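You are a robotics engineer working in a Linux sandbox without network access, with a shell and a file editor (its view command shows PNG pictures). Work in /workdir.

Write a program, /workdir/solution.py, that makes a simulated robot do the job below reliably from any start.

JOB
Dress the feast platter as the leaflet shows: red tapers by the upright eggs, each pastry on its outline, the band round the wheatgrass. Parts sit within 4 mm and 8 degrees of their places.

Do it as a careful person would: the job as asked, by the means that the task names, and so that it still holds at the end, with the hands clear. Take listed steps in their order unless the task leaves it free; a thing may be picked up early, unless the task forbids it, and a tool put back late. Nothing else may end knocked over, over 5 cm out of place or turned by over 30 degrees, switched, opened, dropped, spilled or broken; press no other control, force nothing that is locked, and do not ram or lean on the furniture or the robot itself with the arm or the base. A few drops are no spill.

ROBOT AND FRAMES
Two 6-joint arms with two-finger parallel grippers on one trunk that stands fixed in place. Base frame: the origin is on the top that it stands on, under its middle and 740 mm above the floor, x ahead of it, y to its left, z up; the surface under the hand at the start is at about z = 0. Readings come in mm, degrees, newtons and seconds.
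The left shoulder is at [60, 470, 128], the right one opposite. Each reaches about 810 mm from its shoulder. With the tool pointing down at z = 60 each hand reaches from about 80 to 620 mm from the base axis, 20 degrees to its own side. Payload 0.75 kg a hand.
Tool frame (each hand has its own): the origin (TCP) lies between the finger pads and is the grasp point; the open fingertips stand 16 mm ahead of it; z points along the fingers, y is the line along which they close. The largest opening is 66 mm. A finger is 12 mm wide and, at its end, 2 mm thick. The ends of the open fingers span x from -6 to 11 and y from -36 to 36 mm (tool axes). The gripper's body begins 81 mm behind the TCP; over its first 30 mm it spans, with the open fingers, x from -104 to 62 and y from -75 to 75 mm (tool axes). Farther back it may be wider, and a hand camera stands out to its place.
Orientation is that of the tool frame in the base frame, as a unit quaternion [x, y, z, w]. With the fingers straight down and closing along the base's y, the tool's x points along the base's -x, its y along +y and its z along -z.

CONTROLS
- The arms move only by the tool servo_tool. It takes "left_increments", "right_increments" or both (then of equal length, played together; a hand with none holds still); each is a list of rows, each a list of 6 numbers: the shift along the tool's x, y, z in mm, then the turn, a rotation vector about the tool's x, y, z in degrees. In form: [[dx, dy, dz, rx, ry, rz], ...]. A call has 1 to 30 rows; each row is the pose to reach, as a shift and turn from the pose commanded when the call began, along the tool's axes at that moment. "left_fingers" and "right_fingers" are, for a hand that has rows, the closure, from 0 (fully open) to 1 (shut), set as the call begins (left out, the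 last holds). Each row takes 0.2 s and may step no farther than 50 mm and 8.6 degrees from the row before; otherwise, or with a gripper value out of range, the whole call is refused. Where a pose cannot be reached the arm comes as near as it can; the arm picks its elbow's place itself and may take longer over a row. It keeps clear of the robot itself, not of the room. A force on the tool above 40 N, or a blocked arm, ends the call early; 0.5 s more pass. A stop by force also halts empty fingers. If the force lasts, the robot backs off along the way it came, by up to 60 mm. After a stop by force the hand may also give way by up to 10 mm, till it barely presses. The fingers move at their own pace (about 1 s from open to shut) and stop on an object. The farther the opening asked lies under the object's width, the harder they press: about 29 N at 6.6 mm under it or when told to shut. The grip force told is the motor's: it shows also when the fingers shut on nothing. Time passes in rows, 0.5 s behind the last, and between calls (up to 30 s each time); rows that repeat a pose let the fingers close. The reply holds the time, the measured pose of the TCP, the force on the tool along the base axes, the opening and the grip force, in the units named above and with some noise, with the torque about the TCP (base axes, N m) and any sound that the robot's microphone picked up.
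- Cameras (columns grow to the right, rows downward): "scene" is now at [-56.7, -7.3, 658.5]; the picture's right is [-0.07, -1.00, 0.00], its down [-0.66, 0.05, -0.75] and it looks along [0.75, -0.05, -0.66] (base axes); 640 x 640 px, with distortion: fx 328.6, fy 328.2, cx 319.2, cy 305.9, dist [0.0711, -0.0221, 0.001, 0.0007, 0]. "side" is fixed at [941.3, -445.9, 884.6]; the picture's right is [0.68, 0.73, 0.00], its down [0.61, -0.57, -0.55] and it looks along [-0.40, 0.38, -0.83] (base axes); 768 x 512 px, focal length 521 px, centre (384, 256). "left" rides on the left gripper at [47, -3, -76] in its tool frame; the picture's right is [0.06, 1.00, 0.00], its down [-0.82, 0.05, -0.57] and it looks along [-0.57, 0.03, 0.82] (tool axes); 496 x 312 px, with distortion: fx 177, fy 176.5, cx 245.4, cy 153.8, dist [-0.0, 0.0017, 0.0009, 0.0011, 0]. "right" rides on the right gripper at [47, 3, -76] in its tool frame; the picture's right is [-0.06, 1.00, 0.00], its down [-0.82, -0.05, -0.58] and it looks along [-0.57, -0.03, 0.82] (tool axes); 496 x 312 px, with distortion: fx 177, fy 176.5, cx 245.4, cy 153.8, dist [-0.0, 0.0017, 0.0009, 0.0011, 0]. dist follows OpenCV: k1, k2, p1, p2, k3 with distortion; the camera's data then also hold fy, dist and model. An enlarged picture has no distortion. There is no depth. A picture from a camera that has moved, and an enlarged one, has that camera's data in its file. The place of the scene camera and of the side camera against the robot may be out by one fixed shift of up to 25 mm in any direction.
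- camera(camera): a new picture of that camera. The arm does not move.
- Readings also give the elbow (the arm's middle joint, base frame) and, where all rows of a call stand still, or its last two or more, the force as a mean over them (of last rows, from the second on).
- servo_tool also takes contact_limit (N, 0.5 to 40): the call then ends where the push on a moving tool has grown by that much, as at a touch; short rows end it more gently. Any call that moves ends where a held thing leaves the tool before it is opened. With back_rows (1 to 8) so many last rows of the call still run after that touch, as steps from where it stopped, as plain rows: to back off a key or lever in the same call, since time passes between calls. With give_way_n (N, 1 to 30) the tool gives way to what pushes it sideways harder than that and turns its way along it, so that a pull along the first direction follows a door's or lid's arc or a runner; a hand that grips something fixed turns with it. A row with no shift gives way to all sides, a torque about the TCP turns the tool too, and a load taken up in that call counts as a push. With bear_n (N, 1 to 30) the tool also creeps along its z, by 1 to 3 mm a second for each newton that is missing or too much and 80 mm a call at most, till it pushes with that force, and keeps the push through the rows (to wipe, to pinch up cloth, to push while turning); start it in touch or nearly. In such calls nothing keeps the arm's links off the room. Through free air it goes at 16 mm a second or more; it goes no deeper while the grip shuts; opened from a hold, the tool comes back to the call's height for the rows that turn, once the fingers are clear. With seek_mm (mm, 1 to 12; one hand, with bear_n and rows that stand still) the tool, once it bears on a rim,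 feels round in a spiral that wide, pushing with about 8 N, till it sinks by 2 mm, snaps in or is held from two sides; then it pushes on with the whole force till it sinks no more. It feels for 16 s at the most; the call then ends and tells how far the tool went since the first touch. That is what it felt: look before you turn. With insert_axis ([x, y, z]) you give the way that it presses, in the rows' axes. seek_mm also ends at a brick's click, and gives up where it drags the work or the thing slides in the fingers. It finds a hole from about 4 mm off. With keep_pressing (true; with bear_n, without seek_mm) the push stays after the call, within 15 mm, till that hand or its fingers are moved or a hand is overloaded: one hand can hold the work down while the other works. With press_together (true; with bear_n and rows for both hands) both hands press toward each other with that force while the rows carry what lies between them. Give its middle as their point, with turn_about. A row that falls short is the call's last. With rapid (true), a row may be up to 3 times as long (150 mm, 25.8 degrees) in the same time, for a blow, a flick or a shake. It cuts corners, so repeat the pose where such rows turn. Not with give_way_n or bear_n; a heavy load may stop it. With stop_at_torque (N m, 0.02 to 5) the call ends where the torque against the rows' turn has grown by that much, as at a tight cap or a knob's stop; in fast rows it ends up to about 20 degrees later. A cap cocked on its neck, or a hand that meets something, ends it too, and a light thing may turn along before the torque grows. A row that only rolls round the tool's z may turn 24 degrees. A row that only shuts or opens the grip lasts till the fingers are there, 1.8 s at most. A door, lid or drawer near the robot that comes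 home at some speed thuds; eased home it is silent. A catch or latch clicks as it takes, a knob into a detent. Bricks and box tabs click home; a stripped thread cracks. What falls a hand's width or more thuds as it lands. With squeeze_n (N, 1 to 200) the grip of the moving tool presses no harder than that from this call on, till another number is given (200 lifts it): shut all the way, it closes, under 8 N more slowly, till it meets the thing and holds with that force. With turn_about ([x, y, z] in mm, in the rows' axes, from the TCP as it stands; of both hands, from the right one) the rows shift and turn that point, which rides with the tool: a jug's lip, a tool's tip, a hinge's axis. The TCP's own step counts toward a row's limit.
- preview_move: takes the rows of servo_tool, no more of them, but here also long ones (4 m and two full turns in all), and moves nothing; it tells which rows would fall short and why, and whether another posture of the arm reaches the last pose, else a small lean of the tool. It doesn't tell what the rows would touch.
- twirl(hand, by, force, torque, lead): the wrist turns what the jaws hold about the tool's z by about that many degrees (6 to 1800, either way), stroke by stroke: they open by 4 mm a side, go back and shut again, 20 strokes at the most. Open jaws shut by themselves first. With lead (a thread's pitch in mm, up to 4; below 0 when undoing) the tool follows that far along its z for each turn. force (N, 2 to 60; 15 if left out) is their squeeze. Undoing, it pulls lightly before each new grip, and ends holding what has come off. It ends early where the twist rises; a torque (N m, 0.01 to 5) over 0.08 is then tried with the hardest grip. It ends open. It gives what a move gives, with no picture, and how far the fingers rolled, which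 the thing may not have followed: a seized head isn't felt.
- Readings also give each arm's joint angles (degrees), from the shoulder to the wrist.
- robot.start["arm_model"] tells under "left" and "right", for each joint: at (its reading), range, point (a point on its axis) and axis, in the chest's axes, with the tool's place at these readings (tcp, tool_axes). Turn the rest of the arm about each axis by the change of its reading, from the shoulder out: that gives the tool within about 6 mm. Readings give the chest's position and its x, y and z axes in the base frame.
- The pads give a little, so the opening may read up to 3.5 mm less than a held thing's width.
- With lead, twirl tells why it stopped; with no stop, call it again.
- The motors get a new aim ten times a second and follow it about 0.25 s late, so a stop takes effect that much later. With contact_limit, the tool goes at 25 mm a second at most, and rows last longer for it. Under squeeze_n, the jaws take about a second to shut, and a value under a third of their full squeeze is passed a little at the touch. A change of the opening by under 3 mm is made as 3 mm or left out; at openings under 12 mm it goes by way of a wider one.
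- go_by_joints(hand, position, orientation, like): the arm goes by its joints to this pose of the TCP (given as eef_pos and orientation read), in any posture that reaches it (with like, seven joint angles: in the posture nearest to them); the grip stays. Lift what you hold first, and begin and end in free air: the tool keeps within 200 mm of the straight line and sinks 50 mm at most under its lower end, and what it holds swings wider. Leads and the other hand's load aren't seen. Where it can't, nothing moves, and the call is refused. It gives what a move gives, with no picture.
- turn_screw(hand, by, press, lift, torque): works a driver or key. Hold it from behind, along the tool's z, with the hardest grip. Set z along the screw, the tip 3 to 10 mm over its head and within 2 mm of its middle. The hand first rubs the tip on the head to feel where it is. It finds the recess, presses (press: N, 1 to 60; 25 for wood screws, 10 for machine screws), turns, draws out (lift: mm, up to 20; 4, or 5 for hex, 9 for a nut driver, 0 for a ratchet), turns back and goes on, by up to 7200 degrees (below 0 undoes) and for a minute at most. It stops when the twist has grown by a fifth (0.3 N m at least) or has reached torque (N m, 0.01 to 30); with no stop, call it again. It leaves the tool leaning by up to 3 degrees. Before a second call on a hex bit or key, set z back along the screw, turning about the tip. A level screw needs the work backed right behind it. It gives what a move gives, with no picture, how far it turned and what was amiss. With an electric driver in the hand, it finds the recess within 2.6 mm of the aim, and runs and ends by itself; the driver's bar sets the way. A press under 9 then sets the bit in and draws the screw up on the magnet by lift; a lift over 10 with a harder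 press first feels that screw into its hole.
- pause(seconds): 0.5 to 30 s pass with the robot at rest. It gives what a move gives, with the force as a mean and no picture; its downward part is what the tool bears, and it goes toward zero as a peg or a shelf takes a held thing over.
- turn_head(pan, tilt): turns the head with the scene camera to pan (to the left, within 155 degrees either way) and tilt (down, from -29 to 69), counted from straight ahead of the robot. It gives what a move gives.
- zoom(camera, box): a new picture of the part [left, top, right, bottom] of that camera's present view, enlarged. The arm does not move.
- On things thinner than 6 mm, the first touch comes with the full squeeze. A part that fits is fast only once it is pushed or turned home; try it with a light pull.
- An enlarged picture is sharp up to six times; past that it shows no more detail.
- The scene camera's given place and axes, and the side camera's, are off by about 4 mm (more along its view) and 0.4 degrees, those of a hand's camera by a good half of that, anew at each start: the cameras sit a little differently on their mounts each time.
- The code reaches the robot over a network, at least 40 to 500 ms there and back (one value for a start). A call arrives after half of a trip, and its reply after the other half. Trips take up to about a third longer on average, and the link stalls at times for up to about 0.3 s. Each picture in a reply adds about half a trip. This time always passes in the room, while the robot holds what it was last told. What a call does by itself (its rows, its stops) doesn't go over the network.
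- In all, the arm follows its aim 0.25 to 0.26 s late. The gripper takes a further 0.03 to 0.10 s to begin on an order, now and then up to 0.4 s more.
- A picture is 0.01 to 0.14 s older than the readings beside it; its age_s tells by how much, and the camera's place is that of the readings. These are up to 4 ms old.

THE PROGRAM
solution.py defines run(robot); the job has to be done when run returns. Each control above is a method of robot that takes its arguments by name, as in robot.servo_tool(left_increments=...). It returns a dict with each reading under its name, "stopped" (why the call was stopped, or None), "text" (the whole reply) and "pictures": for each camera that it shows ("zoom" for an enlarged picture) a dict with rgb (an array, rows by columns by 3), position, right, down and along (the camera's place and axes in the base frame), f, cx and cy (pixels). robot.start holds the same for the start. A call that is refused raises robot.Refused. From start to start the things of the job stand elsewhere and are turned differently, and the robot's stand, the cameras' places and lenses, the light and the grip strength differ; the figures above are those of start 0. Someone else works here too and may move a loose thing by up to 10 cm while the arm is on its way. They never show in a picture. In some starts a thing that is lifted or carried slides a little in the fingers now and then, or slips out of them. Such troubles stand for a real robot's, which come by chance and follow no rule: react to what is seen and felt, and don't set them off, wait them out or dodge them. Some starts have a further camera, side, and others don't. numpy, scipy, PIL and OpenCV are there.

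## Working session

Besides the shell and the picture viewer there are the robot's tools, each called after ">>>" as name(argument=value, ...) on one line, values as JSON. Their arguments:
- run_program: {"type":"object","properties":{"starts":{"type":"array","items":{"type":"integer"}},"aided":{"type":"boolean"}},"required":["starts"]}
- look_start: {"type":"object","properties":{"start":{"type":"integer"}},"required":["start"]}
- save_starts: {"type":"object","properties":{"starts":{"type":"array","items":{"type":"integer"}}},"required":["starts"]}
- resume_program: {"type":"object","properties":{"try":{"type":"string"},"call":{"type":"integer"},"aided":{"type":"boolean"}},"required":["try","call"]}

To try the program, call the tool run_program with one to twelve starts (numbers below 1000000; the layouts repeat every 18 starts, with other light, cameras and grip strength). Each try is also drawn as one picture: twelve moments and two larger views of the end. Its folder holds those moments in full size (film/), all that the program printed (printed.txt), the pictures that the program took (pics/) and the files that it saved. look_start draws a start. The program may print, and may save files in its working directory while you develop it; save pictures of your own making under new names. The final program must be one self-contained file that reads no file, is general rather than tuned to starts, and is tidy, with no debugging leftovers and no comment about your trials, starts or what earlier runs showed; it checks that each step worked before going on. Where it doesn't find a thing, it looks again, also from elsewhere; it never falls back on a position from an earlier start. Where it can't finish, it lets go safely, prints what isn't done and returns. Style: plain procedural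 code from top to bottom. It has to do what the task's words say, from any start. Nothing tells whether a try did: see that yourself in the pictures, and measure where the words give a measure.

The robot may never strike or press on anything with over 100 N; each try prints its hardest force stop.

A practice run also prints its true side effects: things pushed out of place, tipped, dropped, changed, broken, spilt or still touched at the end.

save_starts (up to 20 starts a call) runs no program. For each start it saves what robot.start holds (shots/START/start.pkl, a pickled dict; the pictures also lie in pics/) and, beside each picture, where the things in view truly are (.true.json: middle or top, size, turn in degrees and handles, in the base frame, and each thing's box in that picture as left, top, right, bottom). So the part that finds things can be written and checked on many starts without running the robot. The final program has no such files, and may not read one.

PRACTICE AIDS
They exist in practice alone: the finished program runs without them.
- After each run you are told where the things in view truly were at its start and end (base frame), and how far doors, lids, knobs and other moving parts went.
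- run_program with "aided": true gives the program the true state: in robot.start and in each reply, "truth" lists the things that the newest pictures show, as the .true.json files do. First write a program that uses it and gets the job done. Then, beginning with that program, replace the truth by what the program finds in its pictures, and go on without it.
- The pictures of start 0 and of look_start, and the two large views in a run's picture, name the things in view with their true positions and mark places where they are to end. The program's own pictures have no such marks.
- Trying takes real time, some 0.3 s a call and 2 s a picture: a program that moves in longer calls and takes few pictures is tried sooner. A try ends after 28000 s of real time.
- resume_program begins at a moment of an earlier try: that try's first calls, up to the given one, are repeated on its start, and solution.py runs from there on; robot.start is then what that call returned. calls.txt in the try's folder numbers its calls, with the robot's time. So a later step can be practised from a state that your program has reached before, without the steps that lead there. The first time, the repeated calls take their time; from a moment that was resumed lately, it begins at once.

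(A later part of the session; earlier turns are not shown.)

```bash
cd /workdir && wc -l src/*.py && cat src/p1_base.py
```

```text
   292 src/p1_base.py
   194 src/p2_see.py
   217 src/p3a_models.py
   208 src/p3b_fit.py
   396 src/p3c_world.py
   157 src/p4_move.py
    84 src/p5_calib.py
   230 src/p6_plan.py
   390 src/p7_act.py
  2168 total
"""Dress the feast platter: wheatgrass, band, tapers, eggs, pakhlava, shekerbura.

Neither arm reaches the far side of the platter, so both hands turn it by its rim
between placements and turn it back at the end. Units are mm and degrees.
"""
import itertools

import cv2
import numpy as np
from numpy.lib.stride_tricks import sliding_window_view
from scipy.spatial import ConvexHull
from scipy.spatial.transform import Rotation

inv, norm = np.linalg.inv, np.linalg.norm
HANDS = ("left", "right")
ARM = {}
LENS = {}
WORLD = {}


class Trouble(Exception):
    """A step did not work."""


# ---------------------------------------------------------------- geometry

def frame(position=(0, 0, 0), rotation=np.eye(3)):
    position, rotation = np.asarray(position, float), np.asarray(rotation, float)
    pose = np.zeros(np.broadcast_shapes(position.shape[:-1], rotation.shape[:-2]) + (4, 4))
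    pose[..., :3, :3], pose[..., :3, 3], pose[..., 3, 3] = rotation, position, 1
    return pose


def turn(axis, angle):
    angle = np.radians(angle)
    k = "xyz".index(axis)
    i, j = (k + 1) % 3, (k + 2) % 3
    pose = np.zeros(np.shape(angle) + (4, 4))
    pose[..., k, k] = pose[..., 3, 3] = 1
    pose[..., i, i] = pose[..., j, j] = np.cos(angle)
    pose[..., j, i], pose[..., i, j] = np.sin(angle), -np.sin(angle)
    return pose


def shift(x=0.0, y=0.0, z=0.0):
    return frame(np.stack(np.broadcast_arrays(x, y, z), -1))


def to_row(pose):
    return np.r_[pose[:3, 3], Rotation.from_matrix(pose[:3, :3]).as_rotvec(degrees=True)]


def from_row(row):
    return frame(row[:3], Rotation.from_rotvec(row[3:], degrees=True).as_matrix())


def apply(pose, points):
    return np.asarray(points, float) @ pose[:3, :3].T + pose[:3, 3]


def unit(vectors):
    return vectors / np.maximum(norm(vectors, axis=-1, keepdims=True), 1e-9)


def wrap(angle, period=360):
    return (angle + period / 2) % period - period / 2


def heading(vector):
    return np.degrees(np.arctan2(vector[..., 1], vector[..., 0]))


def angle_between(a, b):
    return np.degrees(np.arccos(np.clip(np.sum(unit(np.asarray(a)) * unit(np.asarray(b)), -1), -1, 1)))


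def circle(radius, height, count):
    angles = np.arange(count) * 2 * np.pi / count
    return np.c_[radius * np.cos(angles), radius * np.sin(angles), np.full(count, float(height))]


def jacobian(function, count, step=1e-3):
    value = function(np.zeros(count))
    return value, np.array([(function(step * e) - value) / step for e in np.eye(count)]).T


def pointing_down(position, yaw=0.0, lean=0.0, azimuth=0.0):
    """Tool pose whose fingers point down, tipped by lean towards the azimuth."""
    return (frame(position) @ turn("z", azimuth) @ turn("y", -np.asarray(lean))
            @ turn("z", np.subtract(yaw, azimuth)) @ turn("y", 180))


# ---------------------------------------------------------------- the arms' kinematics

SIDE = {"left": -1.0, "right": 1.0}
SHOULDER = {"left": np.array([60.0, 470, 128]), "right": np.array([60.0, -470, 128])}
UPPER_ARM, FOREARM, HAND_LENGTH = np.hypot(60, 300), 300.0, 199.7
ELBOW_SET = np.degrees(np.arctan2(60, 300))
JOINT_LOW = np.array([-120, -60, 26, -125, 12, -168])
JOINT_HIGH = np.array([120, 67, 150, 125, 122, 168])


def links(hand, q):
    """Frames of the six joints and of the tool, as the robot reckons them."""
    side, q = SIDE[hand], np.asarray(q)
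    steps = (frame(SHOULDER[hand]) @ turn("z", side * q[..., 0]), turn("y", q[..., 1]),
             shift(60, 0, 300) @ turn("y", q[..., 2]), turn("z", side * q[..., 3]),
             shift(z=FOREARM) @ turn("y", q[..., 4]), turn("z", side * q[..., 5]), shift(z=HAND_LENGTH))
    return list(itertools.accumulate(steps, np.matmul))


def link_angles(hand, pose):
    """The inverse of links; out of reach the elbow comes out straight."""
    side = SIDE[hand]
    wrist = pose[..., :3, 3] - HAND_LENGTH * pose[..., :3, 2] - SHOULDER[hand]
    azimuth, span = heading(wrist), np.minimum(norm(wrist, axis=-1), UPPER_ARM + FOREARM - 1e-6)
    bend = np.degrees(np.arccos((span ** 2 - UPPER_ARM ** 2 - FOREARM ** 2) / (2 * UPPER_ARM * FOREARM)))
    inner = np.degrees(np.arccos((span ** 2 + UPPER_ARM ** 2 - FOREARM ** 2) / (2 * UPPER_ARM * span)))
    upper = angle_between(wrist, [0, 0, 1]) - inner
    rest = turn("y", -upper - bend) @ turn("z", -azimuth) @ pose
    return np.stack([side * azimuth, upper - ELBOW_SET, bend + ELBOW_SET, side * heading(rest[..., :, 2]),
                     np.degrees(np.arccos(np.clip(rest[..., 2, 2], -1, 1))),
                     side * np.degrees(np.arctan2(rest[..., 2, 1], -rest[..., 2, 0]))], -1)


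def tool_at(hand, q):
    """Where the tool truly is at these joint readings."""
    return ARM[hand]["base"] @ links(hand, q + ARM[hand]["offsets"])[-1]


def joints_for(hand, pose):
    return link_angles(hand, inv(ARM[hand]["base"]) @ pose) - ARM[hand]["offsets"]


def joint_margin(hand, q):
    """How many degrees the posture is inside the range that is worked in."""
    straight = q[..., 2] + ARM[hand]["offsets"][2] - JOINT_LOW[2] + 3
    return np.minimum(np.minimum(q - JOINT_LOW, JOINT_HIGH - q).min(-1), straight)


def allowed(q):
    """The nearest posture that keeps off the joints' stops."""
    return np.clip(q, JOINT_LOW - [20, 20, 12, 20, 7, 4], JOINT_HIGH + [20, 2, 20, 20, 2.5, 4])


def tool(hand):
    return tool_at(hand, ARM[hand]["q"])


# ---------------------------------------------------------------- moving soft joints

FRICTION = np.array([0.15, 0.78, 0.43, 0.2, 0.17, 0.14])
SAG = np.array([0, 1.15, 0.3, 0.55, 0.22, 0])


def reading_pose(reply, hand):
    return frame(reply[hand + "_eef_pos"], Rotation.from_quat(reply[hand + "_orientation"]).as_matrix())


def note(reply):
    for hand in HANDS:
        ARM[hand].update(q=link_angles(hand, reading_pose(reply, hand)), gap=reply[hand + "_finger_gap"],
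                         angles=np.delete(reply[hand + "_joint angles"], 2))
    return reply


def lag_terms(hand, q, way):
    """Per joint: a constant, its share of the weight and its direction of travel."""
    parts = links(hand, q)
    weights = {1: ((20, 0, 206), 0.8), 2: ((0, 0, 170), 0.8), 5: ((-15, 0, 55), 0.85)}
    load = np.zeros(6)
    for joint, axis in ((1, parts[1][:3, 1]), (2, parts[2][:3, 1]), (3, SIDE[hand] * parts[3][:3, 2]),
                        (4, parts[4][:3, 1])):
        for link, (centre, mass) in weights.items():
            if link >= joint:
                lever = apply(parts[link], centre) - parts[joint][:3, 3]
                load[joint] += np.cross(lever, [0, 0, -mass]) @ axis
    return np.c_[np.ones(6), load / [1, 850, 400, 50, 50, 1], way]


def learn_lag(hand, aim, way):
    """Update the model of how far each joint comes to rest from its command."""
    arm = ARM[hand]
    terms = lag_terms(hand, arm["q"], way)
    for j in np.nonzero(way)[0]:
        surprise = aim[j] - arm["q"][j] - terms[j] @ arm["lag"][j]
        spread = arm["lag_spread"][j] + np.diag([0.015, 0.005, 0.005]) ** 2
        gain = spread @ terms[j] / (terms[j] @ spread @ terms[j] + (0.1 + 0.3 * FRICTION[j]) ** 2)
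        arm["lag"][j] += gain * np.clip(surprise, -1, 1)
        arm["lag_spread"][j] = spread - np.outer(gain, terms[j] @ spread)


def anchor(robot, hand):
    """Tell the arm a pose outright, so that later increments count from a known command."""
    arm = ARM[hand]
    arm["sent"] = links(hand, arm["q"] + np.sum(lag_terms(hand, arm["q"], np.zeros(6)) * arm["lag"], 1))[-1]
    note(robot.go_by_joints(hand=hand, position=arm["sent"][:3, 3].tolist(),
                            orientation=Rotation.from_matrix(arm["sent"][:3, :3]).as_quat().tolist(),
                            like=np.insert(arm["angles"], 2, 0).tolist()))


def commands(hand, path):
    """Poses to command so that the joints follow the path in spite of sag and friction."""
    arm = ARM[hand]
    rest, way, poses = arm["q"].copy(), np.zeros(6), []
    for q in path:
        moving = np.abs(q - rest) > 0.04
        way, rest = np.where(moving, np.sign(q - rest), way), np.where(moving, q, rest)
        aim = q + np.sum(lag_terms(hand, q, way) * arm["lag"], 1)
        poses.append(links(hand, allowed(aim))[-1])
    travelled = np.abs(path[-1] - [arm["q"], *path][max(0, len(path) - 4)]) > 0.5
    return poses, aim, way * travelled


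def play(robot, poses, **options):
    """Command a list of poses for each hand, together; returns why it stopped, if it did."""
    rows = {hand: [ARM[hand]["sent"]] for hand in poses}
    for k in range(max(map(len, poses.values())) + 1):
        steps = {hand: to_row(inv(rows[hand][-1]) @ poses[hand][min(k, len(poses[hand]) - 1)]) for hand in poses}
        pieces = 1 + int(max(max(norm(step[:3]) / 48, norm(step[3:]) / 8.4) for step in steps.values()))
        for hand in poses:
            rows[hand] += [rows[hand][-1] @ from_row(steps[hand] * (n + 1) / pieces) for n in range(pieces)]
    for first in range(1, len(rows[hand]), 30):
        batch = {hand: rows[hand][first:first + 30] for hand in poses}
        reply = note(robot.servo_tool(**options, **{
            hand + "_increments": [to_row(inv(ARM[hand]["sent"]) @ pose).tolist() for pose in batch[hand]]
            for hand in poses}))
        for hand in poses:
            ARM[hand]["sent"] = reading_pose(reply, hand) if reply["stopped"] else batch[hand][-1]
        if reply["stopped"]:
            return reply["stopped"]
        for hand in poses:
            if np.abs(link_angles(hand, ARM[hand]["sent"]) - ARM[hand]["q"])[:3].max() > 7:
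                anchor(robot, hand)
                return "the arm fell short"
    return None


def drive(robot, paths, free=True, **options):
    """Follow a list of joint postures with each hand; returns why it stopped, if it did."""
    plans = {hand: commands(hand, path) for hand, path in paths.items()}
    stopped = play(robot, {hand: plans[hand][0] for hand in paths}, **options)
    if free and not stopped:
        for hand in paths:
            learn_lag(hand, *plans[hand][1:])
    return stopped


def line(hand, start, end, pace, spin=5.0):
    """Joint postures along a straight move, at most pace mm and spin degrees a row."""
    step = to_row(inv(start) @ end)
    count = 1 + int(max(norm(step[:3]) / pace, norm(step[3:]) / spin))
    return [allowed(joints_for(hand, start @ from_row(step * (k + 1) / count))) for k in range(count)]


def settle(robot, hand, pose, point=(0, 0, 0), sideways=0.8, upright=1.3, tries=5):
    """Trim the tool till a point on it is where the pose puts it; returns the error that is left.

    Small errors are taken up by elbow and wrist, which stick less than the shoulder.
    """
    arm = ARM[hand]
    for attempt in range(tries + 1):
        def misfit(change):
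            now = tool_at(hand, arm["q"] + change)
            return np.r_[apply(now, point) - apply(pose, point), to_row(inv(pose) @ now)[3:] * [0.3, 0.3, 1]]
        error, slope = jacobian(misfit, 6)
        blocked = attempt > 2 and norm(error[:3]) > 9
        if attempt == tries or blocked or (norm(error[:2]) < sideways and abs(error[2]) < upright and norm(error[3:]) < 1):
            return error[:3]
        used = np.arange(6) >= (0 if norm(error[:3]) > 5 or norm(error[3:5]) > 0.6 else 2)
        change = np.zeros(6)
        change[used] = -np.linalg.lstsq(slope[:, used], error, rcond=None)[0]
        way = np.sign(change) * (np.abs(change) > 0.05)
        middle = np.sum(lag_terms(hand, arm["q"], np.zeros(6)) * arm["lag"], 1)
        pull = link_angles(hand, arm["sent"]) - arm["q"] - middle
        friction = np.maximum(arm["lag"][:, 2], FRICTION)
        pull = np.where(way == 0, 0.5 * pull, way * np.clip(way * pull, 0.5 * friction, 1.6 * friction))
        stopped = play(robot, {hand: [links(hand, allowed(arm["q"] + middle + pull + 0.8 * change))[-1]]})
        if stopped:
            raise Trouble(f"the {hand} hand was stopped: {stopped}")


def closure(gap):
    return float(np.clip(1 - gap / 66, 0, 1))


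def fingers(robot, gaps, squeeze=None, rows=5):
    """Set the opening of one or both hands while the arms stand still."""
    options = {} if squeeze is None else {"squeeze_n": squeeze}
    for hand, gap in gaps.items():
        options.update({hand + "_increments": [[0.0] * 6] * rows, hand + "_fingers": closure(gap)})
    return note(robot.servo_tool(**options))["stopped"]
```

```bash
cd /workdir && cat src/p6_plan.py
```

```text
# ---------------------------------------------------------------- choosing grips

def grip(point, yaw=0.0, pitch=0.0, roll=0.0):
    """A tool pose in a thing's own frame, with the pads about the point."""
    return frame(point) @ turn("z", yaw) @ turn("x", roll) @ turn("y", 180 + pitch) @ frame(-PAD)


def low_grips(place, yaws, tips, roll=0, cost=0.0, opening=44):
    """Grips on a flat thing, with their costs, that keep the fingertips so high above its base."""
    grips = []
    for yaw, pitch, roll in itertools.product(yaws, range(-60, 61, 5), range(-roll, roll + 1, 5)):
        dip = np.abs([np.cos(np.radians(pitch)), *np.sin(np.radians([pitch, roll]))]) @ [4, 6, opening / 2]
        grips.append((grip((*place, tips + dip), yaw, pitch, roll), cost + (roll / 9) ** 2))
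    return grips


def skewed_grips(skews, roll):
    """Grips on a shekerbura that are not square to its straight side."""
    return [one for skew in skews for one in low_grips((2.8 - skew ** 2 / 310, skew * abs(skew) / 515), (skew - 90, skew + 90),
                                                       4, roll, 2 + (skew / 22) ** 2, 44 + abs(skew) / 4)]


def handling(grips, symmetry, squeeze=3, heights=(35, 9, 1.5)):
    """Grips with their costs, the turns that leave the thing looking the same, and the squeeze in newtons.

    The heights over its place are those at which it is carried, lined up and let go.
    """
    return dict(grips=np.array([pose for pose, _ in grips]), costs=np.array([cost for _, cost in grips], float),
                spins=turn("z", np.arange(0, 360, symmetry)), squeeze=squeeze, rise=heights[0], stops=heights[1:])


TAPER_HANDLING = handling([(grip((0, 0, z), 0, pitch), z / 60 - 0.7) for z in (42, 56, 70)
                           for pitch in range(-100, 101, 10)], 15, 9, (58, 22, 4))
HANDLING = {
    "pot": handling([(grip((0, 0, 24), 0, pitch), 0) for pitch in range(-100, 101, 5)], 15, 9, (88, 12, 3.5)),
    "band": handling(low_grips((0, 0), [0], 3.8)[2:-2], 15, 3, (80, 69, 2.5)),
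    "red taper": TAPER_HANDLING,
    "yellow taper": TAPER_HANDLING,
    "egg": handling([(grip((0, 0, 25.5), 0, pitch, roll), abs(roll) / 40) for roll in (0, -25, 25, -50, 50)
                     for pitch in range(-160, 161, 20 if roll else 5)], 15, 7, (45, 16, 3)),
    "pakhlava": handling(low_grips((0, 0), (-31, 31), 4.2, 20) + low_grips((0, 0), (-31, 31), 8.5, 10, 1)
                         + low_grips((0, 0), (-45, 45), 4.2, 15, 3), 180),
    "shekerbura": handling(low_grips((2.8, 0), (-90, 90), 4, 20) + low_grips((2.8, 0), (-90, 90), 8.5, 0, 1)
                           + skewed_grips((-30, -15, 15, 30), 10), 360),
    "upturned shekerbura": handling(low_grips((2.8, 0), (-90, 90), 11, 10), 360, heights=(35, 2)),
    **dict.fromkeys(list(FALLEN)[:2], handling(low_grips((0, 0), (0, 180), 23.5, 5), 360, heights=(35, 2))),
}
PINCHES = {"pakhlava": handling(low_grips((0, 0), (-59, 59), 4, 20, 0, 58)
                                + low_grips((0, 0), (-71, 71), 4, 20, 1, 64), 180),
           "shekerbura": handling(skewed_grips((-60, -45, 45, 60), 15), 360)}


def awkwardness(hand, kind, tools, floor):
    """A cost for each tool pose, from its lean and from how near the joints come to their limits."""
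    lean = angle_between(tools[..., :3, 2], [0, 0, -1])
    half = KINDS[kind]["width"] / 2
    corners = np.vstack([box((-2, 9), (-half, half), [16]), *BODY[:3]])
    possible = lean < (76 if kind in FALLEN else 63)
    possible[possible] = (tools[possible][:, 2, :3] @ corners.T).min(1) + tools[possible][:, 2, 3] > floor - 3
    q = np.array([joints_for(hand, shift(z=z) @ tools[possible]) for z in (0, HANDLING[kind]["rise"])])
    margin = joint_margin(hand, q).min(0)
    strain = (lean[possible] / 35) ** 2 + 1.5 * ramp(margin, 10, 0) ** 2 + ramp(q[0, :, 2], 55, 26) ** 2
    cost = np.full(lean.shape, np.inf)
    cost[possible] = np.where(margin > 0, strain, np.inf)
    return cost


def crowding(hand, kind, pose, tool_pose, balls, slack=0.0):
    """A cost for how tight it is round the fingers and how much they hide, and the opening that suits best."""
    own = placed_balls(kind, pose) - [0, 0, 0, slack]
    close = np.vstack([near(balls, apply(tool_pose, [PAD, [0, 0, -140]]), 135), own])
    swept = np.vstack([close - [0, 0, z, 0] for z in (0, 9, 20, 35)])
    cost, best = np.inf, 66.0
    for opening in np.unique(np.minimum(KINDS[kind]["width"] + np.array([8, 13, 19, 30]), 66)):
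        room, height = hand_room(tool_pose, opening, swept)
        if room > 0.5 and height + 2 * slack > 0.5:
            tightness = 5 * ramp(room, 6, 0.5) ** 2 + 4 * ramp(height + slack, 4, 0.5) ** 2
            cost, best = min((cost, best), (tightness, opening))
    if arm_room(hand, joints_for(hand, tool_pose), balls) < 3:
        return np.inf, best
    covered = behind(WORLD["scene"][:3, 3], own[:, :3], gripper_bodies(tool_pose, KINDS[kind]["width"]))
    return cost + (3 if kind == "pot" else 0.8) * covered.mean() ** 2, best


def best_grip(hand, kind, pose, balls, way):
    """The cost, tool pose and opening of the best of these grips on a thing that is at this pose."""
    tools = pose @ way["spins"] @ way["grips"][:, None]
    cost = awkwardness(hand, kind, tools, ground(pose[:3, 3], -20)) + way["costs"][:, None]
    best = (np.inf, None, None)
    for k in np.argsort(cost, axis=None)[:80]:
        if cost.flat[k] + 0.3 < best[0]:
            penalty, opening = crowding(hand, kind, pose, tools.reshape(-1, 4, 4)[k], balls)
            best = min(best, (cost.flat[k] + penalty, tools.reshape(-1, 4, 4)[k], opening), key=lambda one: one[0])
    return best


def ease(hand, kind, pose, balls):
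    return best_grip(hand, kind, pose, balls, HANDLING[kind])[0]


def free_spots(hand, kind, balls):
    """Resting poses on clear flat ground in easy reach, where a thing can be put down and taken anew."""
    x, y = np.meshgrid(np.arange(255, table_edge() - 100, 15), SIDE[hand] * np.arange(-505, -170, 15))
    spots = np.c_[x.ravel(), y.ravel(), np.zeros(x.size)]
    under = ground(spots[:, None] + circle(KINDS[kind]["radius"] + 8, 0, 16))
    spots = spots[(np.ptp(under, axis=1) == 0) & (under[:, 0] != FLOOR)]
    room = np.array([np.min(norm(balls[:, :2] - spot[:2], axis=1) - balls[:, 3]) for spot in spots])
    room -= KINDS[kind]["radius"]
    poses = []
    for distance in (400, 520):
        merit = np.minimum(room, 45) - 0.2 * np.abs(norm((spots - SHOULDER[hand])[:, :2], axis=1) - distance)
        merit -= 10 * (spots[:, 0] < 380) + 99 * (room <= 0)
        if room[np.argmax(merit)] > 0:
            poses += [resting(kind, frame(spots[np.argmax(merit)] - middle_of(kind, way) * [1, 1, 0]) @ way)
                      for way in attitudes(kind, kind != "band")]
    return poses


def tumbles(kind, spots):
    """Poses over the spots from which a fallen pastry drops onto its base."""
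    poses = [pose for spot in spots for pose in spun(kind, spot, KINDS[kind]["tumbles"], spot[:3, :3], "x")]
    return [shift(z=gap - height_over_ground(kind, pose)) @ pose for pose in poses
            for gap in (0, 8)[:len(KINDS[kind]["tumbles"])]]


def whim(shape):
    """Random costs that grow while nothing works, so that other ways get tried."""
    return np.random.default_rng(int(10 * WORLD["doubt"])).random(shape) * max(0, WORLD["doubt"] - 1)


def plan_move(hand, thing, goals):
    """The first move of the easiest way to one of the goals, by way of up to two free spots.

    Gives the tool's pose and opening for taking the thing, unless it is held, and for putting it down.
    """
    kind, held, balls = thing["kind"], ARM[hand]["held"] is thing, obstacles(thing)
    grips, extra = HANDLING[kind]["grips"], HANDLING[kind]["costs"]
    if held:
        grips, extra = np.concatenate([grips, [inv(thing["in_hand"])]]), np.r_[extra, 0]
    poses = [thing["pose"], *goals, *free_spots(hand, kind, balls)]
    holds = HANDLING[kind]["spins"] @ grips[:, None]
    cost = np.array([awkwardness(hand, kind, pose @ holds, ground(pose[:3, 3], -20)) for pose in poses])
    for k in range(1 + held * len(goals)):
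        cost[k] += np.abs(joints_for(hand, poses[k] @ holds) - ARM[hand]["q"]).max(-1) / 200
    cost += whim(cost.shape[:2] + (1,))
    openings = {}
    if held:
        cost[0] = np.inf
        cost[0, -1, 0], openings[0, len(grips) - 1, 0] = 0, None
    arrived = np.where([0 < k <= len(goals) for k in range(len(poses))], 0, np.inf)
    least, detour = cost.min(2), 5 if held else 3
    for _ in range(1500):
        to_go = [arrived]
        for _ in range(2):
            onward = np.min(least + to_go[-1][:, None], 0) + extra
            to_go.append(np.r_[np.inf, np.minimum(arrived, np.min(least + onward, 1) + detour)[1:]])
        chain, state = [], 0
        while arrived[state] > 0:
            total = least[state] + extra + least + to_go.pop()[:, None]
            after, g = np.unravel_index(np.argmin(total), total.shape)
            if total[after, g] == np.inf:
                return None
            chain += [(s, g, np.argmin(cost[s, g])) for s in (state, after)]
            state = after
        unchecked = [step for step in chain if step not in openings]
        if not unchecked:
            take, put = (poses[s] @ holds[g, m] for s, g, m in chain[:2])
            return dict(take=take, put=put, goal=poses[chain[1][0]], final=len(chain) == 2,
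                        opening=openings[chain[0]], release=openings[chain[1]],
                        cost=[(round(cost[c], 1), extra[c[1]]) for c in chain])
        for s, g, m in unchecked:
            penalty, openings[s, g, m] = crowding(hand, kind, poses[s], poses[s] @ holds[g, m], balls,
                                                  1.5 * (held and g == len(grips) - 1))
            cost[s, g, m] += penalty
            least[s, g] = cost[s, g].min()
    return None


def plan_pinch(hand, thing):
    """A skewed squeeze that turns a pastry which cannot be lifted as it lies, if there is one."""
    kind, pose = thing["kind"], thing["pose"]
    if kind not in PINCHES or ARM[hand]["held"] is thing or pose[0, 3] > table_edge() - 10:
        return None
    way = dict(PINCHES[kind], costs=PINCHES[kind]["costs"] + whim(len(PINCHES[kind]["costs"])))
    cost, tool_pose, opening = best_grip(hand, kind, pose, obstacles(thing), way)
    return dict(take=tool_pose, opening=opening) if cost < np.inf else None


# ---------------------------------------------------------------- the leaflet's design

STEPS = (("pot",), ("band",), ("red taper", "yellow taper"), ("egg",), ("pakhlava",), ("shekerbura",))
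PATIENCE = 8
SLOTS = {kind: [turn("z", angle) @ shift(radius, 0, height) for angle in angles] for kind, radius, height, angles in (
    ("pot", 0, 0, [0]), ("band", 0, SEATS["band", "pot"][0], [0]), ("red taper", 65, 0, range(60, 360, 120)),
    ("yellow taper", 65, 0, range(0, 360, 120)), ("egg", 122, SEATS["egg", "ring"][0], range(60, 360, 120)),
    ("pakhlava", 122, 0, range(30, 360, 60)), ("shekerbura", 122, 0, range(0, 360, 120)))}


def twin(kind, goal, pose):
    """Of the poses that look the same as the goal, the one nearest to the pose."""
    between = (inv(goal) @ pose)[:2, :2]
    yaw = np.degrees(np.arctan2(between[1, 0] - between[0, 1], between[0, 0] + between[1, 1]))
    return goal @ turn("z", yaw - (wrap(yaw, 360 / len(HANDLING[kind]["spins"])) if kind in PASTRIES else 0))


def misplacement(kind, pose, goal):
    """How many mm and degrees a thing is from the goal."""
    goal = twin(kind, goal, pose)
    return norm(middle_of(kind, pose) - middle_of(kind, goal)), norm(to_row(inv(goal) @ pose)[3:])


def fills(thing, slot):
    distance, angle = misplacement(thing["kind"], thing["pose"], WORLD["platter"] @ slot)
    return distance < (3 if thing["kind"] in PASTRIES else 4) and angle < 6


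def in_place(thing):
    return any(fills(thing, slot) for slot in SLOTS.get(thing["kind"], ()))


def open_slots(kinds):
    return [(kind, slot) for kind in kinds for slot in SLOTS.get(kind, ())
            if not any(thing["kind"] == kind and fills(thing, slot) for thing in WORLD["things"])]


def next_step():
    """The kinds of the first step that is neither done nor given up."""
    return next((kinds for kinds in STEPS if open_slots(kinds) and kinds not in WORLD["abandoned"]), ())
```

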